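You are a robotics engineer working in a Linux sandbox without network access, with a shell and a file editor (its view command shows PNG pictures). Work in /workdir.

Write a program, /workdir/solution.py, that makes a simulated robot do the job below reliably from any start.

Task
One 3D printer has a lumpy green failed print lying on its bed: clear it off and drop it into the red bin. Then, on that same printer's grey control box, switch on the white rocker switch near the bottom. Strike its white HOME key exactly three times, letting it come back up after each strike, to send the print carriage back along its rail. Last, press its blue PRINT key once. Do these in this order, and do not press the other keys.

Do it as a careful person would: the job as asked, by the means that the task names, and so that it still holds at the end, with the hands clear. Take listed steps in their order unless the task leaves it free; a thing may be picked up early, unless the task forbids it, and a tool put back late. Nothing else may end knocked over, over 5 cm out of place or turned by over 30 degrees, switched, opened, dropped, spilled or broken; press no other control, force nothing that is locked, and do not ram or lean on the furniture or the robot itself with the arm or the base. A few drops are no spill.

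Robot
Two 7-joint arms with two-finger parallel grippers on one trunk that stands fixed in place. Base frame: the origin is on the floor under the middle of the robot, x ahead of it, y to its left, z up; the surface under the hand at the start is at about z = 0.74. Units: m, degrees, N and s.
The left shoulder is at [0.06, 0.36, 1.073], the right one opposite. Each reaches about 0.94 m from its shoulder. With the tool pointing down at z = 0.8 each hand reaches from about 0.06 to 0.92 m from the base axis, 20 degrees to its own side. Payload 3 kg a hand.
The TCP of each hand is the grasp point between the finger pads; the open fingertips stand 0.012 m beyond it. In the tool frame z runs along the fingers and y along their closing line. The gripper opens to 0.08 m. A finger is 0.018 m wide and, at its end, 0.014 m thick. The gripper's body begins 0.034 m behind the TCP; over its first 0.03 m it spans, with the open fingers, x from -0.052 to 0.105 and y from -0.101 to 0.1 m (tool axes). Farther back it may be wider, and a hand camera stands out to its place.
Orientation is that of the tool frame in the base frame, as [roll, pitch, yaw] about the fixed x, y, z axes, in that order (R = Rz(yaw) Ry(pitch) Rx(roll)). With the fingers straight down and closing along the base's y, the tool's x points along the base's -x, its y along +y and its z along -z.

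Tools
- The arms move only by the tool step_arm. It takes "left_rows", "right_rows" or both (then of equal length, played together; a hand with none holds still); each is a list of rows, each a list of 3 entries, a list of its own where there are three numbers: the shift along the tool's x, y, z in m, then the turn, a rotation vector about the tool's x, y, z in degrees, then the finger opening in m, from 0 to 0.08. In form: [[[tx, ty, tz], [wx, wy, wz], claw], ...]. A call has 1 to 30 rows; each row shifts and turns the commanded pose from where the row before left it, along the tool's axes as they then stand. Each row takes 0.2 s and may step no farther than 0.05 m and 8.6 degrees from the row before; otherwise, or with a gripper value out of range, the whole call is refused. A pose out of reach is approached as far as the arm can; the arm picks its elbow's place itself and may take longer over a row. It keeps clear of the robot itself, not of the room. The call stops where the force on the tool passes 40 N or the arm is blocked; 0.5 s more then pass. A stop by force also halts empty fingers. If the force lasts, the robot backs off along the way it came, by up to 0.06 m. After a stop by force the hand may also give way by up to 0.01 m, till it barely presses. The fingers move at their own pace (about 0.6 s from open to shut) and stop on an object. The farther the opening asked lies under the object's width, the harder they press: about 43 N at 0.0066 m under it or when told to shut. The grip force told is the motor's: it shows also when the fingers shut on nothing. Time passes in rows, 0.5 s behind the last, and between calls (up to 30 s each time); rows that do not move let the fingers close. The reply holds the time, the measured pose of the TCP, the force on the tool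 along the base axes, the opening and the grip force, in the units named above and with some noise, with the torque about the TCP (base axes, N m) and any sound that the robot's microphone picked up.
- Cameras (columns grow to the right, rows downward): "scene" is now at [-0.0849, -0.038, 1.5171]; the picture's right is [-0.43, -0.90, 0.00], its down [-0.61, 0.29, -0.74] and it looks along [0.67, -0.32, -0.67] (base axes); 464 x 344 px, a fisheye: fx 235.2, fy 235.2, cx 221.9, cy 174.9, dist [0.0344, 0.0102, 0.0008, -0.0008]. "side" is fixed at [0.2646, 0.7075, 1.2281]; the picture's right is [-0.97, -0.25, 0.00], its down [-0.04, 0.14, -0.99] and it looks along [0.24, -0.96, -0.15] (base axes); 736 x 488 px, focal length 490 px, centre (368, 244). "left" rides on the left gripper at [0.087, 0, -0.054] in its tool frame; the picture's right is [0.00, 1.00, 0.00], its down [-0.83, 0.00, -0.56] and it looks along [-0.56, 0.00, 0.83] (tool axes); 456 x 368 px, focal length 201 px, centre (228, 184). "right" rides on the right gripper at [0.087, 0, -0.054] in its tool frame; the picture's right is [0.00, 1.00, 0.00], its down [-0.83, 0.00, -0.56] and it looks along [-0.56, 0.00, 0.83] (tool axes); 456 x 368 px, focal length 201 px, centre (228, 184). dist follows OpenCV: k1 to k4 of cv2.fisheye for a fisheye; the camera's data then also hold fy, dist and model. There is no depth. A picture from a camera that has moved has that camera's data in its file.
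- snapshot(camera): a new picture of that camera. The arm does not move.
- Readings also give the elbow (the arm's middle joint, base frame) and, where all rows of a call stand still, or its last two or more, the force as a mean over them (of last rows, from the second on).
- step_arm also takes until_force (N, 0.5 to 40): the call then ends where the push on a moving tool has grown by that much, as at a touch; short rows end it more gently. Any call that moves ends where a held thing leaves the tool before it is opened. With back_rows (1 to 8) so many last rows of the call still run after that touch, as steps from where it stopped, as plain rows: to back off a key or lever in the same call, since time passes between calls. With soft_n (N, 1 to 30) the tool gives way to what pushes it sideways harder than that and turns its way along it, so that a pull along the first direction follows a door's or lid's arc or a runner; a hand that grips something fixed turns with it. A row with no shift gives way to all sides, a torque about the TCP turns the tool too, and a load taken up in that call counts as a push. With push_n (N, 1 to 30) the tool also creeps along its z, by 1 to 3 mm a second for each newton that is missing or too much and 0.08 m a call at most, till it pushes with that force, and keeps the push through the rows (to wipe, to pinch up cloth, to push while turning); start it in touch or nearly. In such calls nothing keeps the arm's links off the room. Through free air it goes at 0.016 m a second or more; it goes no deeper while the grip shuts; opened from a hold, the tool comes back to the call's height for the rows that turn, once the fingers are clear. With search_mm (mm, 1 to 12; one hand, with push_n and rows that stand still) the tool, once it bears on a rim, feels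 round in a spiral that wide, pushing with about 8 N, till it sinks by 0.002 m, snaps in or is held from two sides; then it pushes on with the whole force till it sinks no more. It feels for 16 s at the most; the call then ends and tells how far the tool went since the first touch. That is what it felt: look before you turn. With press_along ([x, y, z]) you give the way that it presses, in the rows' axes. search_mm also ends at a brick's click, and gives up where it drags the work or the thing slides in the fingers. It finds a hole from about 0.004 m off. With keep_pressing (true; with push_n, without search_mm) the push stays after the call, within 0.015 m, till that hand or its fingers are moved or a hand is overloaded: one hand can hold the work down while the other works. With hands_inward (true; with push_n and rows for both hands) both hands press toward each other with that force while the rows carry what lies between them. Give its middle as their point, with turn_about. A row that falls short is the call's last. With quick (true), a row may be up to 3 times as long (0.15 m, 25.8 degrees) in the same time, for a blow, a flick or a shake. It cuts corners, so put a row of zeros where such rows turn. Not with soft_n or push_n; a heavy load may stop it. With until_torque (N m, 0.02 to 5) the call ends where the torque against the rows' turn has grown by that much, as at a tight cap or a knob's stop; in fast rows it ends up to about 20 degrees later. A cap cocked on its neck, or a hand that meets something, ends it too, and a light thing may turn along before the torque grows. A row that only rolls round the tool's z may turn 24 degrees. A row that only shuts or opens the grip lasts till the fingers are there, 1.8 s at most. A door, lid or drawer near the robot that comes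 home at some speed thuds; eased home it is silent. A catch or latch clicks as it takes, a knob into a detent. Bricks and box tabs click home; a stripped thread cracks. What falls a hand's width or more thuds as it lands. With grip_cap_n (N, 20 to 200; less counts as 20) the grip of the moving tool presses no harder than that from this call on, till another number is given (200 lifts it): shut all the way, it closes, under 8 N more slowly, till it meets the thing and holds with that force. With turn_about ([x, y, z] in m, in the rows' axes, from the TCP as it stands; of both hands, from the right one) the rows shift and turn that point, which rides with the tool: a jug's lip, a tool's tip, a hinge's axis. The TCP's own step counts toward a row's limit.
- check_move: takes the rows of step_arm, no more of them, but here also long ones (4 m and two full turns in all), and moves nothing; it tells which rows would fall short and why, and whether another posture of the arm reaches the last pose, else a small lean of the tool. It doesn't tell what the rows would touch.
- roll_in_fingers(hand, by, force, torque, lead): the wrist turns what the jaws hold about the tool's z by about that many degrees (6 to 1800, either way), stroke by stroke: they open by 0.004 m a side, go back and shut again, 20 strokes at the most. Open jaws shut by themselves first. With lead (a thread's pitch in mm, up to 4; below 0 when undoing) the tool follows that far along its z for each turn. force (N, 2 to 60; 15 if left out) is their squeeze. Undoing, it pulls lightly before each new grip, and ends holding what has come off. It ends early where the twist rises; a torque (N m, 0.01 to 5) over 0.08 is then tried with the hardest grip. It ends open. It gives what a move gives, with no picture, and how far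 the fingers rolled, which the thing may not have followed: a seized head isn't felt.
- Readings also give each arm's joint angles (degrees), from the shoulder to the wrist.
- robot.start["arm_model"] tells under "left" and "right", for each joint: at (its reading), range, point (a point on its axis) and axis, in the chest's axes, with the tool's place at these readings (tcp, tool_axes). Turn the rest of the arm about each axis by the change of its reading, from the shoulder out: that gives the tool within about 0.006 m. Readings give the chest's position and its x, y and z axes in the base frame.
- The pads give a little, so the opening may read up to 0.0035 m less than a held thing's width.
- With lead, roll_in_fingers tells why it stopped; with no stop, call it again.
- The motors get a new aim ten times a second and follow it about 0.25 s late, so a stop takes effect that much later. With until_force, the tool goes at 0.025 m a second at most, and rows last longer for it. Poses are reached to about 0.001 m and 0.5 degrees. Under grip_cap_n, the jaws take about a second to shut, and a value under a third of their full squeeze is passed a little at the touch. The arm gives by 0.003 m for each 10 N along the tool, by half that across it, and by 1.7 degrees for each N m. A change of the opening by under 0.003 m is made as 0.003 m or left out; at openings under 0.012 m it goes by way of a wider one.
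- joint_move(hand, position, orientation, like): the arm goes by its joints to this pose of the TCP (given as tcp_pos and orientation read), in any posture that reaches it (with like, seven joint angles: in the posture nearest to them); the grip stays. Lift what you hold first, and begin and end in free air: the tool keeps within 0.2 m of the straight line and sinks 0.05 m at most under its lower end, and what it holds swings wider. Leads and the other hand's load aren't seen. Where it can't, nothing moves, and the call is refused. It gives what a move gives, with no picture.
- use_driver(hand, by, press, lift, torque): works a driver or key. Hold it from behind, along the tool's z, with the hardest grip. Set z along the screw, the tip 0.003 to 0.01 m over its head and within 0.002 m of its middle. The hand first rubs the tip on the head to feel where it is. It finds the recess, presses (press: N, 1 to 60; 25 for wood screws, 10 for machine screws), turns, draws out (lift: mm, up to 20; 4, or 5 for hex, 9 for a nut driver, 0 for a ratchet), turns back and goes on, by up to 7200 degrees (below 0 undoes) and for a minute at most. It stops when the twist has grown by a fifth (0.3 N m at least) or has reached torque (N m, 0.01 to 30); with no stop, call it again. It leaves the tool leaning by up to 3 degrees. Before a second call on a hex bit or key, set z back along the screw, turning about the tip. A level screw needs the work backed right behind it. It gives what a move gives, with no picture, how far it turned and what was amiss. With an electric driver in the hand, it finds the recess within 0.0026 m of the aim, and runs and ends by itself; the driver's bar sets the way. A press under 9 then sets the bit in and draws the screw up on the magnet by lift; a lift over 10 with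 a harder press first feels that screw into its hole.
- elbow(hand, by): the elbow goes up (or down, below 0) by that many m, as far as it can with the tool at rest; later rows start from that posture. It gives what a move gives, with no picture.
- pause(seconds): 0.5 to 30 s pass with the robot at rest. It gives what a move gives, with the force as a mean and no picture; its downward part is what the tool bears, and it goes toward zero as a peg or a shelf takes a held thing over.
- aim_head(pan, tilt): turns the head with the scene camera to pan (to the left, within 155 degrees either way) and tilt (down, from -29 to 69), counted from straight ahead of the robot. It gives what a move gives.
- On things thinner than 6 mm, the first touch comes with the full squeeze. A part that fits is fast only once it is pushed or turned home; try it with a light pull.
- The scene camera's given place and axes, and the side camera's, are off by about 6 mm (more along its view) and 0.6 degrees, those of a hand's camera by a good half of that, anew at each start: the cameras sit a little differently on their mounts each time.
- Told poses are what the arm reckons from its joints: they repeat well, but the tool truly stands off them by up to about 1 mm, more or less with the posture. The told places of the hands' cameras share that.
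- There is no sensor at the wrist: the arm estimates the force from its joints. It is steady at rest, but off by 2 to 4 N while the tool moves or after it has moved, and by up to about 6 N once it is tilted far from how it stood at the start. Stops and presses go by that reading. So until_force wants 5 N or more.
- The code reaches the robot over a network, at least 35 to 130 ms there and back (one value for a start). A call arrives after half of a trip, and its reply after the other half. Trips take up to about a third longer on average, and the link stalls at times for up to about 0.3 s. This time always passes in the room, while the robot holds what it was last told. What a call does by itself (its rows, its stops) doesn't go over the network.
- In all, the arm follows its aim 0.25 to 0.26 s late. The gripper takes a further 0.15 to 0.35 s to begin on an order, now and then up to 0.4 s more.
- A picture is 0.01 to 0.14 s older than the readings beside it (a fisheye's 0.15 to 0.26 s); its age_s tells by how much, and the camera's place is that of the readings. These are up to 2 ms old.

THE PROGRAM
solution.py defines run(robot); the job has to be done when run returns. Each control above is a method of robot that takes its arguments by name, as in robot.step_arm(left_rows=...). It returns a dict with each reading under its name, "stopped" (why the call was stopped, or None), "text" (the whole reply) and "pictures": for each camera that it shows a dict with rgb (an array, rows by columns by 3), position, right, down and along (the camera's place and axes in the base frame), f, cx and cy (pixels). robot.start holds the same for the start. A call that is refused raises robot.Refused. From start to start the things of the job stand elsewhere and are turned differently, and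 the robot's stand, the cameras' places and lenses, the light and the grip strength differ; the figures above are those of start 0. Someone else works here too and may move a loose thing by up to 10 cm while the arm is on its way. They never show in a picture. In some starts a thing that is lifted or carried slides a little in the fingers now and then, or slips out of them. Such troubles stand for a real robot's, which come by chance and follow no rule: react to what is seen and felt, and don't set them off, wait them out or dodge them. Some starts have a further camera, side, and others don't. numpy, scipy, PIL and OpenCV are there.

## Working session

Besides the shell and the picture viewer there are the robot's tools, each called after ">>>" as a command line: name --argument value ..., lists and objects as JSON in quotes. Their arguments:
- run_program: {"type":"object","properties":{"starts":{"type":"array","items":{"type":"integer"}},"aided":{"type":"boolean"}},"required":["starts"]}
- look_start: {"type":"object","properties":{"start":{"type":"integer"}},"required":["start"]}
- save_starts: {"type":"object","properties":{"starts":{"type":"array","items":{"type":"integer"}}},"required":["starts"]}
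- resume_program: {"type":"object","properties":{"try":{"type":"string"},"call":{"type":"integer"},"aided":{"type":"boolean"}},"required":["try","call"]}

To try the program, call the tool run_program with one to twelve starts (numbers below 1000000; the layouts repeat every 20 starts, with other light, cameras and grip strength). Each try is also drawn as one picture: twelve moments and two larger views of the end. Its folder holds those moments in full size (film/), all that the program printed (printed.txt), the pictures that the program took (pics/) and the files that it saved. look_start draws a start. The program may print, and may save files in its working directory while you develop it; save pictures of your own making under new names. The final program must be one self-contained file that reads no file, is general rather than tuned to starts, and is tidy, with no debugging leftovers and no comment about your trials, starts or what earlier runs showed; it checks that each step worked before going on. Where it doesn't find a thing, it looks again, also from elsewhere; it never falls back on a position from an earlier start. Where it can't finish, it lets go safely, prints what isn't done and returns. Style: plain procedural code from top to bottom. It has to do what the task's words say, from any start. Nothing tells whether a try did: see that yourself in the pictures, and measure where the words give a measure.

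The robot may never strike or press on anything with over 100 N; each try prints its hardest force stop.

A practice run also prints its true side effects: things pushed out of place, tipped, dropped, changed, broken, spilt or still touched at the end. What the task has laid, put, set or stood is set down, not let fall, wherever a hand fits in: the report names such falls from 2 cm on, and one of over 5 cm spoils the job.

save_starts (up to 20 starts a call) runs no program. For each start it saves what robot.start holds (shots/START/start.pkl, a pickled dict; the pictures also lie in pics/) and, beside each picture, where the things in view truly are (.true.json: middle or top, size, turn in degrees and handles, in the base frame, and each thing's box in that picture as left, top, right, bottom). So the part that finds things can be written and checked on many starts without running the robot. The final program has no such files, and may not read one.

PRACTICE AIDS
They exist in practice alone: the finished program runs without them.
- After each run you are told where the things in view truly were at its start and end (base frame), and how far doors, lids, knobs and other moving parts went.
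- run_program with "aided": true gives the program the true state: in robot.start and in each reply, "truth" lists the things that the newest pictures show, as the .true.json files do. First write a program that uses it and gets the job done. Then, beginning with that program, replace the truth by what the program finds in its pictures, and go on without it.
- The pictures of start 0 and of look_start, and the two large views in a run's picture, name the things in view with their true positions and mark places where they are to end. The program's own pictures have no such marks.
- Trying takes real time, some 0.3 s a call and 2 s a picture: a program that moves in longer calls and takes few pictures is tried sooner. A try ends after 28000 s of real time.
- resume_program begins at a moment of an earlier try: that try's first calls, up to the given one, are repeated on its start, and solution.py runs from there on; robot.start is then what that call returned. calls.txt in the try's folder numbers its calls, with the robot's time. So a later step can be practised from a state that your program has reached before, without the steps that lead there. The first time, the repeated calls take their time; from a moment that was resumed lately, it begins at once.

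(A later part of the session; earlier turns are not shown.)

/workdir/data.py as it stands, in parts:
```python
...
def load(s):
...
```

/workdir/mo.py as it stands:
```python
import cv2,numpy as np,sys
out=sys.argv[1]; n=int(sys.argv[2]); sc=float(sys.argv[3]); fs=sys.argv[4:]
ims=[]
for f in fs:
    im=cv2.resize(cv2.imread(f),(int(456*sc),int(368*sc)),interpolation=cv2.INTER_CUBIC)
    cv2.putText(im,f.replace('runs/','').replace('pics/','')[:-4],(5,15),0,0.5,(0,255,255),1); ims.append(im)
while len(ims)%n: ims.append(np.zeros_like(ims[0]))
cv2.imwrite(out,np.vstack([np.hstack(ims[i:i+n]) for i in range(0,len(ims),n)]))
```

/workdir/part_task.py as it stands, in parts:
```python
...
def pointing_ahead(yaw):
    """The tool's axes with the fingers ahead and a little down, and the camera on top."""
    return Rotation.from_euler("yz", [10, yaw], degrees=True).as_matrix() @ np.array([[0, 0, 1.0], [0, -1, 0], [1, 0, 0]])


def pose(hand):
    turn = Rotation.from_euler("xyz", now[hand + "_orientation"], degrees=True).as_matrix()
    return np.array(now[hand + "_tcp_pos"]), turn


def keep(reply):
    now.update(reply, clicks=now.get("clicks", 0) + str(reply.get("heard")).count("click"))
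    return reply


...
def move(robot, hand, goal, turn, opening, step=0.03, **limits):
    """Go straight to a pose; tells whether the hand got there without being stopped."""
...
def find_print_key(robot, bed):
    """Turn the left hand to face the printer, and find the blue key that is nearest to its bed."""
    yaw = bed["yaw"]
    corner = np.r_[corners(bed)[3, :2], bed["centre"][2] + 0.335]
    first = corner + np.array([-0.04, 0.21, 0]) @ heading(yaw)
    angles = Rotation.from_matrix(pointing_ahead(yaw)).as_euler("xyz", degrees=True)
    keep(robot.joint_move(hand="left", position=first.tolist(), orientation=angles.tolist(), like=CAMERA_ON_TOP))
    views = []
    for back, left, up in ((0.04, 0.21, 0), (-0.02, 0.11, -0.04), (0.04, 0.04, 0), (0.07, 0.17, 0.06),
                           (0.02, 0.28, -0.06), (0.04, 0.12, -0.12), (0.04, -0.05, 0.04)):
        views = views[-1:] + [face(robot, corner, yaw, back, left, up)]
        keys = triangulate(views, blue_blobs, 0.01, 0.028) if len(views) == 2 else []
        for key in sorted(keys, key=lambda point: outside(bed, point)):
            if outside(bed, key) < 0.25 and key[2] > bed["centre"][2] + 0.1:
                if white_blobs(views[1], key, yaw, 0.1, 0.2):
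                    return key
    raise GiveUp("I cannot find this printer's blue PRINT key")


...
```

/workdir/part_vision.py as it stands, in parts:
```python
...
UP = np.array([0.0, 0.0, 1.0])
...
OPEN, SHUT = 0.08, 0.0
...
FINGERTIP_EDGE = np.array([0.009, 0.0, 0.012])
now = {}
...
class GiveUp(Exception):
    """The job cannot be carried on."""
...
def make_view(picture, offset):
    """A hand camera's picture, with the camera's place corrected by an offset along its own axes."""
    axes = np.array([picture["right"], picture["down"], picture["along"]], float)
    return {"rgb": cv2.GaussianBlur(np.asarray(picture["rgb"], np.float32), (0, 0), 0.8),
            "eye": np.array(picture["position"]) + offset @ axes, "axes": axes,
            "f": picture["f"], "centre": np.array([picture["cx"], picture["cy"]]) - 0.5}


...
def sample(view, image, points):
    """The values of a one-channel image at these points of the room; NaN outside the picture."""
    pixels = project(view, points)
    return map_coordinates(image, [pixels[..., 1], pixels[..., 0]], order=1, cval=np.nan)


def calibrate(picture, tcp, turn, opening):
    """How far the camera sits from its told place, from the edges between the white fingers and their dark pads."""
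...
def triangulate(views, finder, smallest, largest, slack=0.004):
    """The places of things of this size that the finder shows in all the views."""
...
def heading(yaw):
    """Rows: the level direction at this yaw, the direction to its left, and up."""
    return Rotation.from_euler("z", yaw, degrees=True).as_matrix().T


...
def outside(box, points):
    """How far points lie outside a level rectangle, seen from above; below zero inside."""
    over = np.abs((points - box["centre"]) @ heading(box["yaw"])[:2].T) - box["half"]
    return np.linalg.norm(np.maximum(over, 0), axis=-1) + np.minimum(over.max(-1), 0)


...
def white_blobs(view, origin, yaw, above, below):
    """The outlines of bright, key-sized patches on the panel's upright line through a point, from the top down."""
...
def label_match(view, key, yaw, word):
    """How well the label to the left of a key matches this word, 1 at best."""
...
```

```bash
cd /workdir && python3 an.py 015_start23 -v | tail -50; python3 an.py 015_start24 -v | tail -60
```

```text
start left 0.0 [0.4764, 0.3008, 1.3869] [179.9, 0.0, -179.9] [0.0, 0.0, 0.0] 0.0799 0.1 [0.639, -0.094, 0.848] None
step_arm left 1.6 [0.4204, 0.3599, 1.3297] [180.0, 0.0, -179.9] [-0.9, -1.4, -0.4] 0.0799 0.1 [0.639, -0.094, 0.848] None
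step_arm right 3.4 [0.4197, -0.2407, 1.3093] [179.9, 0.1, -180.0] [1.7, -0.8, 0.9] 0.0799 0.0 [0.639, -0.094, 0.848] None
step_arm right 5.7 [0.42, -0.0196, 1.3102] [-179.8, 0.0, -180.0] [-0.9, -0.1, 0.7] 0.0799 0.0 [0.639, -0.094, 0.848] None
step_arm right 7.9 [0.5109, -0.0934, 1.1206] [-180.0, 0.0, 180.0] [1.6, -0.7, 0.0] 0.0799 0.0 [0.639, -0.094, 0.848] None
step_arm right 9.6 [0.5277, 0.0457, 1.0906] [-179.8, -0.1, -180.0] [0.9, -1.6, 1.1] 0.0799 0.2 [0.639, -0.094, 0.848] None
step_arm right 12.8 [0.6188, -0.1632, 0.9298] [179.8, 14.8, 179.1] [1.4, -0.2, 0.3] 0.0799 0.1 [0.639, -0.094, 0.848] None
step_arm right 14.1 [0.6213, -0.0935, 0.9199] [179.7, 15.2, 179.4] [-0.5, 0.3, 0.6] 0.0799 0.0 [0.639, -0.094, 0.848] None
step_arm right 15.3 [0.6237, -0.0937, 0.9101] [179.7, 15.1, 179.4] [0.0, 0.8, 0.4] 0.0799 0.2 [0.639, -0.094, 0.848] None
step_arm right 17.8 [0.6325, -0.0943, 0.8762] [-179.7, 14.9, 179.1] [-1.2, 1.4, 3.2] 0.0799 0.0 [0.639, -0.094, 0.848] None
step_arm right 21.1 [0.6386, -0.0934, 0.8523] [-179.7, 14.9, 179.6] [0.4, 0.7, 2.1] 0.0799 0.1 [0.639, -0.094, 0.848] None
step_arm right 23.3 [0.6386, -0.0935, 0.8524] [-179.7, 14.9, 179.6] [0.4, 0.7, 2.0] 0.0331 25.3 [0.639, -0.093, 0.848] None
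step_arm right 24.9 [0.6324, -0.0938, 0.8762] [-179.7, 14.9, 179.6] [-0.3, 0.5, -0.8] 0.0331 24.5 [0.633, -0.094, 0.872] None
step_arm right 27.0 [0.5595, -0.0102, 0.8781] [-180.0, -0.3, 135.2] [1.0, -1.9, 0.5] 0.0331 25.3 [0.559, -0.01, 0.874] None
step_arm right 28.8 [0.553, 0.0822, 0.8771] [179.4, -0.3, 100.1] [0.7, -0.5, 0.7] 0.0329 25.7 [0.553, 0.083, 0.873] None
step_arm right 33.7 [0.5526, 0.082, 0.7771] [-179.5, 0.1, 99.5] [-0.6, -0.8, 3.2] 0.0329 24.8 [0.552, 0.082, 0.773] None
step_arm right 35.6 [0.5526, 0.0822, 0.7772] [-179.5, 0.1, 99.5] [-0.8, -0.6, 3.1] 0.0528 0.0 [0.552, 0.078, 0.755] None
step_arm right 39.2 [0.553, 0.0829, 0.9203] [-179.5, 0.1, 99.5] [-1.5, -0.5, -0.2] 0.0528 0.0 [0.552, 0.078, 0.755] None
step_arm right 40.5 [0.5539, 0.0824, 0.9297] [-179.6, 0.1, 99.5] [1.2, 0.6, 0.9] 0.0799 0.1 [0.552, 0.078, 0.755] None
step_arm right 42.9 [0.529, 0.0464, 0.9955] [179.7, 0.1, 150.3] [1.9, 0.5, 0.6] 0.0799 0.0 [0.552, 0.078, 0.755] None
step_arm right 44.5 [0.4993, -0.0428, 1.0358] [-179.8, -0.2, -179.9] [0.8, -1.3, 0.3] 0.0799 0.1 [0.552, 0.078, 0.755] None
step_arm right 47.5 [0.4182, -0.3199, 1.1506] [-179.7, 0.1, 179.9] [0.5, -0.7, 1.1] 0.0799 0.0 [0.552, 0.078, 0.755] None
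joint_move left 51.5 [0.5016, 0.2208, 1.1703] [180.0, -79.9, -0.8] [-1.3, 1.0, -1.6] 0.0799 0.0 [0.552, 0.078, 0.755] None
step_arm left 52.8 [0.5024, 0.2202, 1.1698] [179.9, -79.9, -0.6] [-0.7, 1.6, -1.7] 0.0 19.6 [0.552, 0.078, 0.755] None
step_arm left 54.4 [0.5605, 0.1194, 1.1301] [-178.9, -80.2, -1.6] [-1.7, 2.0, -3.1] 0.0 19.6 [0.552, 0.078, 0.755] None
step_arm left 57.5 [0.6713, -0.1597, 0.9739] [178.9, -80.3, 0.5] [-0.8, 2.2, -2.7] 0.0 19.8 [0.552, 0.078, 0.755] None
step_arm left 58.9 [0.6906, -0.2198, 0.9714] [179.6, -79.7, -0.3] [-1.1, 2.6, -2.7] 0.0 19.6 [0.552, 0.078, 0.755] None
step_arm left 60.4 [0.6509, -0.1849, 1.0028] [179.5, -79.8, -0.3] [0.1, 1.3, -2.9] 0.0 19.6 [0.552, 0.078, 0.755] None
step_arm left 61.4 [0.6697, -0.22, 1.0026] [-178.7, -80.1, -1.8] [-0.1, 4.0, -3.1] 0.0 19.2 [0.552, 0.078, 0.755] None
step_arm left 62.7 [0.6421, -0.1392, 0.9826] [-179.1, -80.3, -1.8] [-0.4, 1.6, -2.8] 0.0 19.8 [0.552, 0.078, 0.755] None
step_arm left 64.0 [0.6603, -0.2202, 0.982] [179.7, -79.7, -0.2] [-0.5, 3.2, -2.6] 0.0 19.8 [0.552, 0.078, 0.755] None
step_arm right 66.6 [0.4187, -0.3183, 1.2505] [-179.6, 0.2, 179.9] [0.8, 1.0, -1.0] 0.0799 0.0 [0.552, 0.078, 0.755] None
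step_arm left 69.4 [0.5625, -0.2194, 0.9999] [179.5, -79.8, -0.2] [-1.0, 1.2, -2.7] 0.0 19.8 [0.552, 0.078, 0.755] None
015_start23 lump[ 2.2  0.4 -7. ] bin[ 1.3 -0.8 29.6] bed[318.8 318.4] take:True[-0.4 -0.5  4.4] w33.1@23 plan-80/15 plan-70/14 drop z777[ -0.6  -4.2 -22.2]@36 again[ 1.3  0.4 -5.8]@44 Fmax 5
step_arm right 3.4 [0.4202, -0.2397, 1.3099] [179.9, 0.0, 180.0] [0.5, 1.3, -1.3] 0.08 0.1 [0.569, -0.165, 0.848] None
step_arm right 5.6 [0.4191, -0.0197, 1.3097] [-179.8, 0.0, -180.0] [-0.8, 0.6, -2.3] 0.08 0.1 [0.569, -0.165, 0.848] None
step_arm right 7.8 [0.4399, -0.1647, 1.1225] [179.9, 0.0, -179.9] [0.4, 2.7, -2.1] 0.08 0.1 [0.569, -0.165, 0.848] None
step_arm right 9.0 [0.3989, -0.1136, 1.0917] [-179.9, 0.0, -180.0] [0.9, 0.1, -0.3] 0.08 0.1 [0.569, -0.165, 0.848] None
step_arm right 11.8 [0.5468, -0.2337, 0.9303] [-180.0, 14.9, 179.2] [0.0, 1.6, -2.0] 0.08 0.1 [0.569, -0.165, 0.848] None
step_arm right 13.0 [0.5508, -0.1648, 0.9208] [-179.9, 14.9, 179.5] [0.6, 1.6, -2.5] 0.08 0.1 [0.569, -0.165, 0.848] None
step_arm right 14.2 [0.5508, -0.1635, 0.9113] [-180.0, 15.0, 179.6] [0.5, 2.6, -1.0] 0.08 0.1 [0.569, -0.165, 0.848] None
step_arm right 16.6 [0.5608, -0.1641, 0.8776] [180.0, 15.0, 179.0] [-0.8, 1.8, 0.2] 0.08 0.1 [0.569, -0.165, 0.848] None
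step_arm right 19.9 [0.5664, -0.1648, 0.8531] [179.9, 15.0, 179.6] [-0.4, 2.0, -2.2] 0.08 0.0 [0.569, -0.165, 0.848] None
step_arm right 22.1 [0.5664, -0.1647, 0.8532] [179.9, 15.0, 179.6] [0.0, 1.8, -2.3] 0.0325 26.5 [0.569, -0.165, 0.848] None
step_arm right 23.6 [0.5596, -0.1644, 0.8779] [179.9, 15.0, 179.6] [0.3, 1.5, -2.6] 0.0325 27.5 [0.562, -0.164, 0.873] None
step_arm right 25.5 [0.4881, -0.0817, 0.8772] [-180.0, 0.1, 170.0] [0.1, 0.7, -1.2] 0.0325 26.6 [0.489, -0.082, 0.872] None
step_arm right 27.3 [0.3988, -0.0672, 0.8776] [-180.0, 0.2, 170.0] [0.9, -0.2, -1.6] 0.0325 27.4 [0.4, -0.067, 0.872] None
step_arm right 32.1 [0.3986, -0.0667, 0.7773] [-180.0, 0.2, 170.0] [0.1, 1.9, 0.6] 0.0325 27.3 [0.4, -0.067, 0.772] None
step_arm right 34.0 [0.3988, -0.0667, 0.7773] [180.0, -0.3, 170.0] [0.8, 1.8, -0.1] 0.0526 0.0 [0.389, -0.061, 0.755] None
step_arm right 37.6 [0.3989, -0.0669, 0.9208] [180.0, -0.3, 170.1] [-0.4, 0.9, -3.6] 0.0526 0.1 [0.389, -0.061, 0.755] None
step_arm right 38.9 [0.3999, -0.067, 0.9304] [180.0, -0.3, 170.0] [-0.7, 2.3, -2.7] 0.08 0.0 [0.389, -0.061, 0.755] None
step_arm right 40.2 [0.4043, -0.1063, 0.9954] [-179.9, 0.2, 149.8] [-0.4, 2.3, -2.7] 0.08 0.0 [0.389, -0.061, 0.755] None
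step_arm right 42.0 [0.3751, -0.1981, 1.0356] [179.5, 0.0, -179.7] [0.6, 2.4, -3.8] 0.08 0.0 [0.389, -0.061, 0.755] None
step_arm right 43.9 [0.4154, -0.3193, 1.1506] [-179.9, -0.1, 179.9] [-0.7, 1.2, -2.7] 0.08 0.0 [0.389, -0.061, 0.755] None
joint_move left 47.2 [0.4302, 0.1492, 1.1705] [-179.9, -80.3, -0.6] [0.4, 2.6, -2.4] 0.08 0.1 [0.389, -0.061, 0.755] None
step_arm left 48.4 [0.4307, 0.149, 1.1705] [-179.4, -79.7, -1.1] [0.8, 2.7, -2.5] 0.0 21.3 [0.389, -0.061, 0.755] None
step_arm left 50.0 [0.4888, 0.048, 1.1304] [-180.0, -80.1, -0.7] [0.8, 3.9, -2.4] 0.0 21.0 [0.389, -0.061, 0.755] None
step_arm left 51.7 [0.5777, 0.1452, 1.1514] [-179.9, -80.1, -1.0] [0.9, 0.8, -3.4] 0.0 20.8 [0.389, -0.061, 0.755] None
step_arm left 52.9 [0.5969, 0.084, 1.1504] [-179.9, -80.0, -0.4] [1.1, 2.7, -2.8] 0.0 21.0 [0.389, -0.061, 0.755] None
step_arm left 54.1 [0.5266, 0.0947, 1.1121] [-179.9, -79.8, -0.7] [2.0, 0.4, -2.9] 0.0 21.7 [0.389, -0.061, 0.755] None
step_arm left 55.4 [0.5787, 0.1451, 1.0988] [179.1, -80.1, 0.3] [0.1, 0.6, -3.1] 0.0 21.0 [0.389, -0.061, 0.755] None
step_arm left 56.7 [0.597, 0.0834, 1.0992] [179.5, -80.0, -0.3] [0.1, 2.2, -3.0] 0.0 20.7 [0.389, -0.061, 0.755] None
step_arm left 58.7 [0.5554, 0.1454, 0.9102] [179.3, -80.1, -0.2] [0.7, 2.0, -2.0] 0.0 21.1 [0.389, -0.061, 0.755] None
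step_arm left 59.9 [0.5553, 0.0849, 0.9101] [-180.0, -79.6, -0.2] [0.5, 2.3, -2.9] 0.0 21.2 [0.389, -0.061, 0.755] None
step_arm left 61.1 [0.5754, 0.1485, 0.8768] [-178.6, -80.3, -2.3] [-0.1, 0.2, -1.1] 0.0 20.7 [0.389, -0.061, 0.755] None
step_arm left 62.4 [0.5943, 0.0875, 0.8765] [-179.8, -79.8, -0.4] [0.8, 2.7, -2.6] 0.0 21.2 [0.389, -0.061, 0.755] None
step_arm left 63.6 [0.6283, 0.0883, 0.8616] [179.7, -80.3, -0.4] [0.1, 1.4, -2.1] 0.0 21.2 [0.389, -0.061, 0.755] None
step_arm left 65.3 [0.6404, 0.088, 0.861] [-179.7, -79.8, -1.0] [-0.1, 0.7, -2.3] 0.0 21.3 [0.389, -0.061, 0.755] None
step_arm left 70.6 [0.6415, 0.0875, 0.8612] [-179.8, -79.8, -0.9] [0.6, 0.8, -2.2] 0.0 20.9 [0.389, -0.061, 0.755] None
step_arm left 71.5 [0.6282, 0.088, 0.8616] [-179.9, -79.8, -0.9] [1.0, 0.6, -3.7] 0.0 20.8 [0.389, -0.061, 0.755] None
step_arm left 72.7 [0.5747, 0.0882, 0.8957] [179.8, -80.0, -0.2] [1.0, 1.2, -3.0] 0.0 21.2 [0.389, -0.061, 0.755] None
step_arm left 74.7 [0.5938, 0.0838, 1.101] [179.9, -79.9, -0.2] [2.0, 2.3, -2.9] 0.0 21.3 [0.389, -0.061, 0.755] None
step_arm left 75.9 [0.6294, 0.0847, 1.0952] [179.7, -80.1, -0.6] [-1.3, 1.4, -2.7] 0.0 21.3 [0.389, -0.061, 0.755] None
step_arm left 78.0 [0.642, 0.0837, 1.0947] [-177.5, -80.2, -2.8] [0.5, 1.9, -2.8] 0.0 21.4 [0.389, -0.061, 0.755] None
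step_arm left 84.2 [0.6458, 0.0831, 1.0955] [-178.2, -80.2, -2.2] [2.0, 1.7, -3.4] 0.0 21.2 [0.389, -0.061, 0.755] None
step_arm left 85.4 [0.6293, 0.084, 1.0946] [178.9, -80.1, 0.6] [2.5, 1.6, -4.0] 0.0 20.9 [0.389, -0.061, 0.755] None
pause left 91.0 [0.6294, 0.084, 1.0946] [178.9, -80.1, 0.5] [2.5, 1.7, -4.0] 0.0 21.1 [0.389, -0.061, 0.755] None
pause left 93.0 [0.6294, 0.084, 1.0946] [179.0, -80.1, 0.5] [2.4, 1.7, -3.9] 0.0 21.5 [0.389, -0.061, 0.755] None
step_arm left 93.9 [0.6294, 0.084, 1.0946] [179.0, -80.1, 0.5] [2.4, 1.6, -3.9] 0.0 21.1 [0.389, -0.061, 0.755] None
step_arm left 95.8 [0.6418, 0.0841, 1.0949] [-178.5, -79.8, -2.3] [0.6, 1.3, -3.1] 0.0 21.0 [0.389, -0.061, 0.755] None
step_arm left 101.8 [0.6453, 0.0837, 1.0947] [-178.4, -79.8, -2.4] [2.0, 1.3, -2.3] 0.0 21.2 [0.389, -0.061, 0.755] None
step_arm left 102.8 [0.6296, 0.0845, 1.0951] [-178.5, -79.9, -2.3] [2.8, 1.4, -2.5] 0.0 21.0 [0.389, -0.061, 0.755] None
pause left 108.3 [0.6297, 0.0845, 1.095] [-178.5, -79.9, -2.3] [2.7, 1.5, -2.2] 0.0 21.3 [0.389, -0.061, 0.755] None
pause left 110.4 [0.6297, 0.0845, 1.095] [-178.5, -79.9, -2.3] [2.7, 1.5, -2.3] 0.0 21.0 [0.389, -0.061, 0.755] None
pause left 112.5 [0.6297, 0.0845, 1.095] [-178.5, -79.9, -2.3] [2.7, 1.4, -2.4] 0.0 21.2 [0.389, -0.061, 0.755] None
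step_arm left 113.3 [0.6294, 0.0833, 1.0947] [177.9, -80.3, 1.2] [2.1, 1.3, -2.5] 0.0 20.4 [0.389, -0.061, 0.755] None
step_arm left 115.3 [0.6418, 0.084, 1.0951] [178.8, -79.7, 0.8] [1.2, 2.7, -2.1] 0.0 21.3 [0.389, -0.061, 0.755] None
step_arm left 121.3 [0.645, 0.0842, 1.0949] [178.8, -79.8, 0.8] [2.7, 2.1, -1.8] 0.0 21.3 [0.389, -0.061, 0.755] None
step_arm left 122.3 [0.6295, 0.0841, 1.0952] [-178.5, -79.9, -1.8] [3.2, 2.1, -2.8] 0.0 21.3 [0.389, -0.061, 0.755] None
pause left 127.8 [0.6295, 0.0841, 1.0952] [-178.5, -79.9, -1.9] [2.7, 2.1, -2.8] 0.0 20.8 [0.389, -0.061, 0.755] None
pause left 129.9 [0.6295, 0.0841, 1.0952] [-178.5, -79.9, -1.9] [2.9, 2.3, -2.7] 0.0 20.7 [0.389, -0.061, 0.755] None
step_arm right 132.5 [0.4156, -0.3189, 1.2498] [-179.8, 0.0, 179.8] [-0.7, 1.3, -3.5] 0.08 0.1 [0.389, -0.061, 0.755] None
step_arm left 135.1 [0.5318, 0.0846, 1.1126] [-178.5, -79.8, -1.9] [1.8, 0.7, -2.0] 0.0 21.0 [0.389, -0.061, 0.755] None
015_start24 lump[ 1.   0.4 -6.5] bin[ 0.3 -1.9 29.9] bed[318.7 317.7] take:True[-2.6  0.3  5.2] w32.5@22 plan-10/15 plan-10/16 drop z777[ -9.8   5.7 -22.3]@34 again[-0.1 -0.3 -3.2]@42 prin[-0.7  0.6  1.2] 0.84 0.36 0.32 home[-3.1  0.6  0.7] powe[-2.3  0.5  2. ] (click@71) lit1 (click@84) (click@102) (click, click@121) Fmax 5
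```

```bash
cd /workdir && python3 mo.py v/a.png 2 1.5 runs/015_start23/pics/044_left.png runs/015_start23/pics/046_left.png runs/015_start23/pics/049_left.png runs/015_start23/pics/051_left.png && python3 - <<'E'
import pickle,numpy as np
exec(open('part_vision.py').read())
L=pickle.load(open('runs/015_start23/log.pkl','rb'))
for n,k,r in L:
    if n=='fn:find_print_key': print(r)
st=L[0][2]
for t in st['truth']:
    if 'button' in t['name']: print(t['name'],t['centre'])
E
```

```text
[ 0.76050005 -0.22100478  0.972429  ]
near printer home button [0.738, 0.154, 1.1]
near printer print button [0.738, 0.154, 1.15]
near printer load button [0.738, 0.154, 1.05]
```

View /workdir/v/a.png

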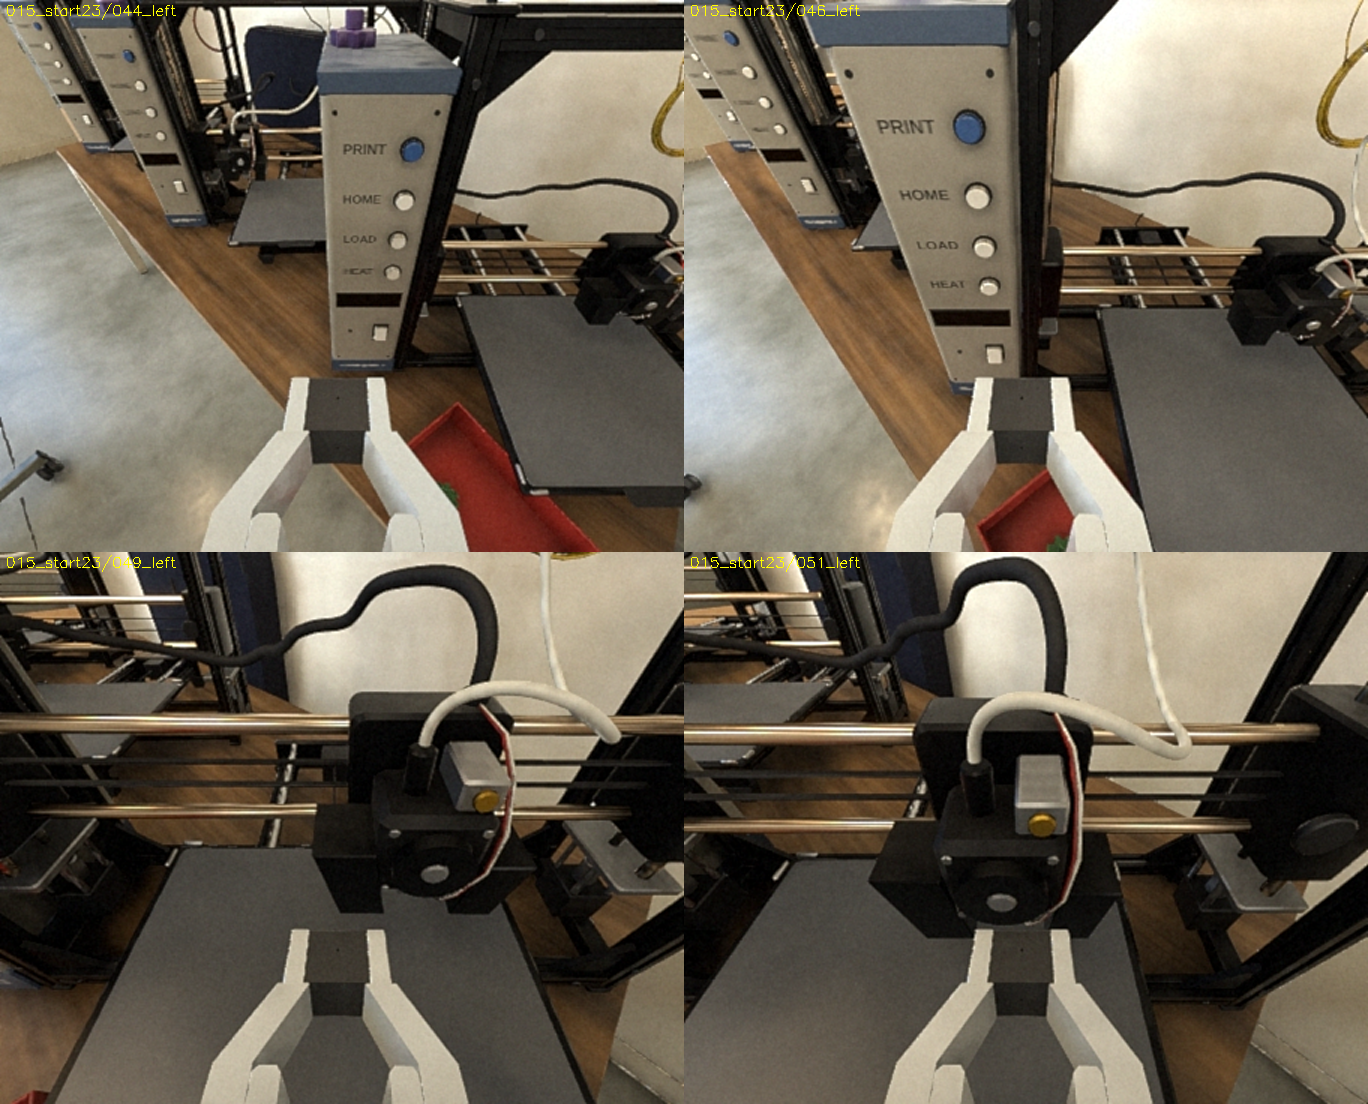

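```bash
cd /workdir && cat > t7.py <<'E'
import pickle,numpy as np,glob,sys
exec(open('part_vision.py').read()); exec(open('part_task.py').read())
np.set_printoptions(precision=3,suppress=True)
for d in sorted(sum([glob.glob('runs/'+p+'*') for p in sys.argv[1:]],[])):
    L=pickle.load(open(d+'/log.pkl','rb'))
    st=L[0][2]; now.update(st)
    m=calibrate(st['pictures']['left'],*pose('left'),st['left_width'])
    bed=[r for n,k,r in L if n=='fn:survey']
    if not bed: continue
    bed=bed[0][1]; yaw=bed['yaw']
    pics=[r['pictures']['left'] for n,k,r in L if n=='snapshot' and k['camera']=='left']
    if len(pics)<2: continue
    views=[make_view(p,m) for p in pics[:2]]
    out=[]
    for key in triangulate(views,blue_blobs,0.01,0.028):
        red,_,blue=cv2.split(views[1]['rgb']); b=(blue-red)/(blue+red+20)
        out.append('%s out%.2f b%.2f P%.2f/%.2f H%.2f w%d'%(key,outside(bed,key),sample(views[1],b,key[None])[0],label_match(views[0],key,yaw,'PRINT'),label_match(views[1],key,yaw,'PRINT'),label_match(views[1],key,yaw,'HOME'),len(white_blobs(views[1],key,yaw,.1,.2))))
    print(d[5:],' | '.join(out))
E
python3 t7.py 012 013 014 015
```

```text
012_start1 [0.704 0.119 1.151] out0.15 b0.21 P0.67/0.78 H0.32 w3
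012_start11 [0.698 0.189 1.151] out0.05 b0.25 P0.77/0.87 H0.37 w3
012_start17 [0.666 0.084 1.151] out0.14 b0.24 P0.62/0.78 H0.31 w3Traceback (most recent call last):
  File "/workdir/t7.py", line 5, in <module>
    L=pickle.load(open(d+'/log.pkl','rb'))
                  ~~~~^^^^^^^^^^^^^^^^^^^
FileNotFoundError: [Errno 2] No such file or directory: 'runs/013_start1/log.pkl'
```

```bash
cd /workdir && python3 t7.py 015; sed -n 1,60p t3.py; cat data.py
```

```text
015_start20 [0.702 0.048 1.149] out0.15 b0.21 P0.80/0.88 H0.38 w3
015_start22 [0.74  0.085 1.149] out0.15 b0.26 P0.78/0.82 H0.37 w3
015_start23 [0.738 0.152 1.151] out0.14 b0.29 P0.78/0.83 H0.38 w3 | [1.248 0.633 0.741] out0.74 b0.08 P0.18/0.18 H0.16 w1 | [1.213 0.633 1.151] out0.72 b0.24 P0.26/0.26 H0.25 w3 | [ 0.761 -0.221  0.972] out-0.09 b0.07 P0.16/0.17 H0.21 w1
015_start24 [0.667 0.084 1.151] out0.15 b0.26 P0.67/0.81 H0.32 w3
015_start30 [0.702 0.19  1.149] out0.15 b0.22 P0.77/0.83 H0.39 w3
015_start32 [0.704 0.191 1.148] out0.15 b0.25 P0.64/0.77 H0.34 w3
015_start34 [0.703 0.12  1.152] out0.15 b0.21 P0.75/0.85 H0.38 w3
015_start36 [0.668 0.085 1.151] out0.15 b0.21 P0.67/0.77 H0.33 w3
015_start38 [0.668 0.083 1.149] out0.14 b0.25 P0.79/0.87 H0.37 w3
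015_start39 [0.703 0.117 1.15 ] out0.14 b0.20 P0.75/0.83 H0.37 w3
from data import *
import part_vision as V
from cal1 import pz
np.set_printoptions(precision=1,suppress=True,linewidth=220)
def T(r,name): return [t for t in r['truth'] if t['name']==name][0]
ims=[]
for s in sorted(RUNS):
    D=load(s);st=D['start'][0][0]
    off=V.calibrate(st['pictures']['left'],*pz(st,'left'))
    W={t:V.make_view(D[t][-1][0]['pictures']['left'],off) for t in ['K1','K2','K3','K4']}
    tr={n:np.array(T(D['K1'][0][0],'near printer '+n)['centre']) for n in ('print button','home button','power switch')}
    P=V.triangulate([W['K1'],W['K2']],V.blue_blobs,0.01,0.03)
    key=min(P,key=lambda p:np.linalg.norm(p-tr['print button']))
    k3=V.triangulate([W['K2'],W['K3']],V.blue_blobs,0.01,0.03)[0]
    c=V.white_controls(W['K2'],k3,0,-0.02,k3[2]-0.78)
    c1=V.white_controls(W['K1'],k3,0,-0.02,k3[2]-0.78)
    c3=V.white_controls(W['K3'],k3,0,-0.02,k3[2]-0.78)
    r=V.white_controls(W['K4'],c[-1],0,0.02,0.02)
    print(s,[len(V.blue_blobs(W[t])) for t in W],len(P),(key-tr['print button'])*1000,(k3-tr['print button'])*1000,len(c1),len(c),len(c3),'home',(c3[0]-tr['home button'])[1:]*1000,'rock',(c[-1]-tr['power switch'])[1:]*1000,[(x-tr['power switch'])[1:]*1000 for x in r],
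       np.array([V.label_match(W['K2'],x,0,'HOME') for x in c[:3]])*100,np.array([V.label_match(W['K3'],x,0,'HOME') for x in c[:3]])*100)
    for t in ('K2','K3','K4'):
        if s<8: ims.append(np.uint8(np.nan_to_num(np.dstack([V.sample(W[t],ch,V.panel_points(k3,0,0.07,0.03,0.03,0.35)) for ch in cv2.split(W[t]['rgb'])]))))
grid(ims,12,'v/a.png',1.4)
import pickle,glob,numpy as np,cv2
RUNS={int(p.split('start')[-1]):p for p in sorted(glob.glob('runs/010_*')+glob.glob('runs/011_*'))}
def load(s):
    L=pickle.load(open(RUNS[s]+'/log.pkl','rb'))
    D={}
    last=None
    for tag,r in L:
        if r.get('pictures'):
            D.setdefault(tag,[]).append((r,last))
        if 'left_tcp_pos' in r: last=r
    return D
def grid(ims,n,out,scale=1):
    h=max(i.shape[0] for i in ims);w=max(i.shape[1] for i in ims)
    rows=(len(ims)+n-1)//n
    G=np.zeros((rows*h,n*w,3),np.uint8)
    for k,i in enumerate(ims):
        G[k//n*h:k//n*h+i.shape[0],k%n*w:k%n*w+i.shape[1]]=i
    if scale!=1:G=cv2.resize(G,None,fx=scale,fy=scale,interpolation=cv2.INTER_AREA if scale<1 else cv2.INTER_CUBIC)
    cv2.imwrite(out,G[...,::-1])
```

```bash
cd /workdir && python3 - <<'E'
s=open('part_task.py').read()
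old=s[s.index("        for key in sorted(keys, key=lambda point: outside(bed, point)):"):s.index("    raise GiveUp(\"I cannot find this printer's blue PRINT key\")")]
new='''        for key in sorted(keys, key=lambda point: outside(bed, point)):
            if outside(bed, key) < 0.25 and max(label_match(view, key, yaw, "PRINT") for view in views) > 0.55:
                return key
'''
s=s.replace(old,new)
s=s.replace('and find the blue key that is nearest to its bed.','and find the blue key labelled PRINT that is next to its bed.')
open('part_task.py','w').write(s)
import pickle
L=pickle.load(open('runs/015_start24/log.pkl','rb'))
for n,k,r in L:
    if n=='fn:measure': print(k[-1],k[0],r)
    if n=='fn:survey': print(r[1])
print([ (n,k,r['text']) for n,k,r in L if n=='step_arm' and r.get('heard')][-1])
E
sed -n 55,100p runs/015_start24/calls.txt | cut -c1-150
```

```text
{'centre': array([ 0.62572198, -0.22196764,  0.83549874]), 'yaw': -0.6227569580078125, 'half': array([0.15932848, 0.15887198])}
PRINT key [0.66677408 0.08374967 1.15112471] [0.66732475 0.08359955 1.15117708]
HOME key [0.66732312 0.08344963 1.09943373] [0.66494627 0.08361788 1.1007117 ]
rocker switch [0.6643289  0.0871274  0.87655043] [0.66365821 0.08747851 0.87696543]
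('step_arm', {'left_rows': [[[0.0001, -0.0, 0.0006], [0, 0, 0], 0.0], [[0.0001, -0.0, 0.0006], [0, 0, 0], 0.0], [[0.0001, -0.0, 0.0006], [0, 0, 0], 0.0], [[0.0001, -0.0, 0.0006], [0, 0, 0], 0.0], [[0.0001, -0.0, 0.0006], [0, 0, 0], 0.0], [[0.0001, -0.0, 0.0006], [0, 0, 0], 0.0], [[0.0001, -0.0, 0.0006], [0, 0, 0], 0.0], [[0.0001, -0.0, 0.0006], [0, 0, 0], 0.0], [[0.0001, -0.0, 0.0006], [0, 0, 0], 0.0], [[0.0001, -0.0, 0.0006], [0, 0, 0], 0.0], [[0.0001, -0.0, 0.0006], [0, 0, 0], 0.0], [[0.0001, -0.0, 0.0006], [0, 0, 0], 0.0], [[0.0001, -0.0, 0.0006], [0, 0, 0], 0.0], [[0.0001, -0.0, 0.0006], [0, 0, 0], 0.0], [[0.0001, -0.0, 0.0006], [0, 0, 0], 0.0], [[0.0001, -0.0, 0.0006], [0, 0, 0], 0.0], [[0.0001, -0.0, 0.0006], [0, 0, 0], 0.0], [[0.0001, -0.0, 0.0006], [0, 0, 0], 0.0], [[0.0001, -0.0, 0.0006], [0, 0, 0], 0.0], [[0.0001, -0.0, 0.0006], [0, 0, 0], 0.0], [[0.0001, -0.0, 0.0006], [0, 0, 0], 0.0], [[0.0001, -0.0, 0.0006], [0, 0, 0], 0.0], [[0.0001, -0.0, 0.0006], [0, 0, 0], 0.0], [[0.0001, -0.0, 0.0006], [0, 0, 0], 0.0], [[0.0001, -0.0, 0.0006], [0, 0, 0], 0.0], [[0.0001, -0.0, 0.0006], [0, 0, 0], 0.0], [[0.0001, -0.0, 0.0006], [0, 0, 0], 0.0], [[0.0001, -0.0, 0.0006], [0, 0, 0], 0.0], [[0.0001, -0.0, 0.0006], [0, 0, 0], 0.0], [[-0.0014, 0.0, -0.0079], [0, 0, 0], 0.0]], 'until_force': 6, 'back_rows': 1}, "clock: 121.3\nleft_tcp_pos: [0.645, 0.0842, 1.0949]\nleft_orientation: [178.8, -79.8, 0.8]\nleft_contact_force: [2.7, 2.1, -1.8]\nleft_wrist_torque: [-0.2, -0.03, -0.3]\nleft_width: 0.0\nleft_grasp_force: 21.3\nleft_joint angles: [18.9, 4.0, 10.6, 125.7, -130.9, 39.5, -36.6]\nleft_elbow: [0.1521, 0.3122, 1.383]\nright_tcp_pos: [0.4155, -0.319, 1.1502]\nright_orientation: [-179.8, -0.1, 179.8]\nright_contact_force: [-0.2, 0.6, -1.2]\nright_wrist_torque: [-0.25, 0.11, -0.06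]\nright_width: 0.08\nright_grasp_force: 0.0\nright_joint angles: [14.5, -36.8, -6.3, 141.3, -4.1, 75.4, 10.7]\nright_elbow: [-0.0571, -0.4, 1.3749]\nleft joints allow a turn about the tool's z of: [170.0, -150.0]\na touch in row 24; it went on from row 30\nchest position: [-0.0, 0.0, 1.0728]\nchest axes: [[1.0, 0.0, 0.0], [0.0, 1.0, 0.0], [0.0, 0.0, 1.0]]\nhead pan, tilt: [-12.5, 31.5]\nheard: click, click")
55 62.4 s step_arm
56 62.4 s snapshot
57 63.6 s step_arm
58 65.3 s step_arm
59 70.6 s step_arm
60 71.5 s step_arm
61 72.7 s step_arm
62 72.7 s snapshot
63 74.7 s step_arm
64 74.7 s snapshot
65 75.9 s step_arm
66 78.0 s step_arm
67 84.2 s step_arm
68 85.4 s step_arm
69 91.0 s pause
70 91.0 s snapshot
71 93.0 s pause
72 93.1 s snapshot
73 93.9 s step_arm
74 95.8 s step_arm
75 101.8 s step_arm
76 102.8 s step_arm
77 108.3 s pause
78 108.3 s snapshot
79 110.4 s pause
80 110.4 s snapshot
81 112.5 s pause
82 112.5 s snapshot
83 113.3 s step_arm
84 115.3 s step_arm
85 121.3 s step_arm
86 122.3 s step_arm
87 127.8 s pause
88 127.8 s snapshot
89 129.9 s pause
90 129.9 s snapshot
91 132.5 s step_arm
92 135.1 s step_arm
```

```bash
cd /workdir && cat > exp1.py <<'E'

def run(robot):
    keep(robot.start)
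    yaw=-0.6227; key=np.array([0.66494627,0.08361788,1.1007117])+0.001*UP
    turn, inward = pointing_ahead(yaw), heading(yaw)[0]
    start = key - turn @ FINGERTIP_EDGE - 0.008 * inward
    R=lambda steps:[[(turn.T @ inward * s).round(4).tolist(), [0,0,0], SHUT] for s in steps]
    def go(steps,**k):
        b=now["clicks"]; keep(robot.step_arm(left_rows=R(steps),**k)); return now["clicks"]-b
    X=lambda: (pose("left")[0]-start)@inward*1000
    # depth profile
    move(robot,"left",start,turn,SHUT,0.004)
    for i in range(22):
        c=go([0.0005,0,0]); print("in %.1f c%d F%.1f"%(X(),c,now["left_contact_force"][0]),end=" | ")
    print()
    for i in range(10):
        c=go([-0.0005,0,0]); print("out %.1f c%d F%.1f"%(X(),c,now["left_contact_force"][0]),end=" | ")
    print()
    for name,n in (("slowhard",14),("fasthard",14),("fast_short",20),("fast_6",14)):
        res=[]
        for i in range(n):
            move(robot,"left",start,turn,SHUT,0.004)
            if name=="slowhard":
                a=go([0.003]+[0.0006]*29,until_force=20)
            elif name=="fasthard":
                a=go([0.004]*5,until_force=20)
            elif name=="fast_6":
                a=go([0.004]*5,until_force=6)
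            else:
                a=go([0.0044,0.0044])
            x,f=X(),now["left_contact_force"][0]
            b0=now["clicks"]; keep(robot.pause(seconds=1.0)); b=now["clicks"]-b0
            c=go([-0.008])
            res.append("%d%d%d(%.1f,%.0f)"%(a,b,c,x,f))
        print(name," ".join(res))
E
cat part_vision.py part_task.py exp1.py > solution.py
```

```text
(no output)
```

>>> resume_program --try "015_start24" --call 82

```text
start 24: the program ran to its end; ended at 480 s after 281 calls; force stops 5, the hardest at 40 N; side effects: none; picture: runs/016_start24/film.png
truly, at the start (base frame, m): failed print middle [0.569, -0.165, 0.848], turned -45.0 degrees; failed bin middle [0.406, -0.107, 0.77], turned -8.0 degrees; near printer power switch middle [0.666, 0.087, 0.875], turned to -7.0 degrees (shut -7.0, open 7.0); near printer home button middle [0.668, 0.083, 1.1], slid to -0.0 (shut 0.0, open 0.003); near printer print button middle [0.668, 0.083, 1.15], slid to -0.0 (shut 0.0, open 0.003); printed knob middle [0.738, 0.087, 1.224], turned -71.0 degrees; near printer load button middle [0.668, 0.083, 1.05], slid to -0.0 (shut 0.0, open 0.003); near printer heat button middle [0.668, 0.083, 1.0], slid to -0.0 (shut 0.0, open 0.003); near printer guide tube middle [0.778, -0.332, 1.101]
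truly, at the end (base frame, m): failed print middle [0.389, -0.061, 0.755], turned -55.0 degrees; failed bin middle [0.406, -0.107, 0.77], turned -8.0 degrees; near printer power switch middle [0.666, 0.087, 0.875], turned to 7.0 degrees (shut -7.0, open 7.0); near printer home button middle [0.668, 0.083, 1.1], slid to -0.0 (shut 0.0, open 0.003); near printer print button middle [0.668, 0.083, 1.15], slid to -0.0 (shut 0.0, open 0.003); near printer load button middle [0.668, 0.083, 1.05], slid to -0.0 (shut 0.0, open 0.003); near printer heat button middle [0.668, 0.083, 1.0], slid to -0.0 (shut 0.0, open 0.003); printed knob middle [0.738, 0.087, 1.224], turned -71.0 degrees; near printer print head middle [0.72, -0.08, 0.933], slid to -0.0001 (shut 0.0, open 0.3); near printer cable loom middle [0.875, -0.081, 0.993]; near printer guide tube middle [0.769, -0.228, 1.102]; near printer gantry middle [0.742, -0.223, 0.945], slid to -0.0002 (shut 0.0, open 0.2); build sheet middle [0.619, -0.221, 0.835], turned -90.0 degrees; near printer bed middle [0.625, -0.221, 0.825], slid to 0.0008 (shut -0.01, open 0.2); failed print middle [0.395, -0.189, 0.755], turned -5.0 degrees; failed print middle [0.343, -0.181, 0.755], turned -11.0 degrees
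truly, parts that move: near printer power switch turns from -7 (shut) to 7 (open) degrees: -7 at the start, -7 to 7 on the way, 7 at the end; near printer home button slides from 0 (shut) to 3 (open) mm: -0 at the start, -0 to 3 on the way, -0 at the end; near printer print button slides from 0 (shut) to 3 (open) mm: -0 at the start, -0 to -0 on the way, -0 at the end; near printer load button slides from 0 (shut) to 3 (open) mm: -0 at the start, -0 to -0 on the way, -0 at the end; near printer heat button slides from 0 (shut) to 3 (open) mm: -0 at the start, -0 to -0 on the way, -0 at the end; near printer bed slides from -10 (shut) to 200 (open) mm: -0 at the start, -0 to 189.8 on the way, 0.8 at the end; near printer gantry slides from 0 (shut) to 200 (open) mm: -0 at the start, -19.8 to -0 on the way, -0.2 at the end; near printer print head slides from 0 (shut) to 300 (open) mm: 200 at the start, -29.2 to 200 on the way, -0.1 at the end
in 0.2 c0 F0.9 | in 1.0 c0 F1.2 | in 1.0 c0 F1.3 | in 2.1 c0 F0.7 | in 2.1 c0 F0.6 | in 3.2 c0 F0.9 | in 3.2 c0 F0.7 | in 4.2 c0 F1.1 | in 4.1 c0 F1.1 | in 5.1 c0 F1.1 | in 5.1 c0 F1.1 | in 6.1 c0 F1.1 | in 6.1 c0 F1.0 | in 6.7 c0 F-0.3 | in 7.4 c0 F-1.2 | in 7.5 c0 F-1.2 | in 8.0 c0 F-1.8 | in 8.4 c1 F-2.4 | in 8.7 c0 F-2.4 | in 9.4 c0 F-2.6 | in 9.6 c0 F-2.8 | in 9.8 c0 F-5.4 | 
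out 9.7 c0 F-3.5 | out 9.7 c0 F-3.4 | out 9.0 c0 F-2.5 | out 8.3 c0 F-2.4 | out 8.3 c0 F-2.5 | out 7.8 c0 F-1.6 | out 7.5 c0 F-1.0 | out 7.0 c0 F-0.7 | out 6.8 c0 F-0.5 | out 6.7 c0 F0.0 | 
slowhard 100(9.4,-3) 200(9.2,-3) 100(9.5,-2) 100(9.4,-1) 100(9.4,-3) 100(9.3,-3) 100(9.5,-5) 200(9.7,-2) 100(9.5,-2) 100(9.3,-2) 100(9.5,-2) 100(9.3,-2) 100(9.7,-3) 100(9.6,-1)
fasthard 200(9.5,-2) 332(9.5,-1) 100(9.4,-3) 200(8.8,-2) 100(9.4,-2) 100(9.3,-2) 100(8.9,-2) 100(8.8,-1) 200(9.7,-4) 100(9.6,-2) 100(9.5,-2) 100(9.0,-3) 100(8.7,-1) 100(9.3,-3)
fast_short 000(7.5,-1) 000(7.3,-2) 000(8.1,-2) 000(7.4,-2) 100(8.5,-2) 000(7.8,-3) 100(8.1,-1) 000(7.4,-2) 000(7.4,-0) 000(7.6,-2) 100(7.9,-1) 000(7.9,-2) 100(8.4,-2) 000(7.9,-3) 000(7.3,-1) 200(8.7,-2) 000(7.6,-1) 000(7.5,-1) 010(7.9,-2) 000(7.9,-0)
fast_6 200(9.5,-2) 100(9.0,-1) 100(8.2,-2) 100(9.2,-2) 100(9.0,-2) 100(9.0,-1) 100(9.0,-3) 100(9.1,-0) 100(8.9,-2) 100(9.0,-3) 100(8.5,-2) 200(9.0,-2) 100(9.1,-1) 200(9.2,-2)
```

```bash
cd /workdir && python3 - <<'E'
import pickle
L=pickle.load(open('runs/015_start24/log.pkl','rb'))
R=[r for n,k,r in L if not n.startswith('fn') and 'truth' in r]
print([t for t in R[-8]['truth'] if 'home' in t['name']])
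print([t for t in R[-5]['truth'] if 'home' in t['name']])
print(R[-5].keys())
E
python3 mo.py v/a.png 2 1.5 runs/015_start24/pics/070_left.png runs/015_start24/pics/064_left.png; ls runs/016_start24/film; python3 -c "
import cv2;print(cv2.imread('/workdir/runs/016_start24/film/'+sorted(__import__('os').listdir('/workdir/runs/016_start24/film'))[3]).shape)"
```

```text
[{'name': 'near printer home button', 'centre': [0.668, 0.083, 1.1], 'handles': [[0.664, 0.083, 1.1]], 'moves': 'slides', 'axis': [1.0, -0.01, 0.0], 'now': -0.0, 'shut_open': [0.0, 0.003]}]
[{'name': 'near printer home button', 'centre': [0.668, 0.083, 1.1], 'handles': [[0.664, 0.083, 1.1]], 'moves': 'slides', 'axis': [1.0, -0.01, 0.0], 'now': -0.0, 'shut_open': [0.0, 0.003]}]
dict_keys(['stopped', 'text', 'taken', 'truth', 'pictures'])
00_0s.png
01_26s.png
02_50s.png
03_71s.png
04_102s.png
05_129s.png
06_160s.png
07_203s.png
08_269s.png
09_316s.png
10_389s.png
11_480s.png
(400, 640, 3)[ WARN:0@0.007] global loadsave.cpp:275 findDecoder imread_('runs/015_start24/pics/070_left.png'): can't open/read file: check file path/integrity
Traceback (most recent call last):
  File "/workdir/mo.py", line 5, in <module>
    im=cv2.resize(cv2.imread(f),(int(456*sc),int(368*sc)),interpolation=cv2.INTER_CUBIC)
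cv2.error: OpenCV(4.12.0) /io/opencv/modules/imgproc/src/resize.cpp:4208: error: (-215:Assertion failed) !ssize.empty() in function 'resize'
```

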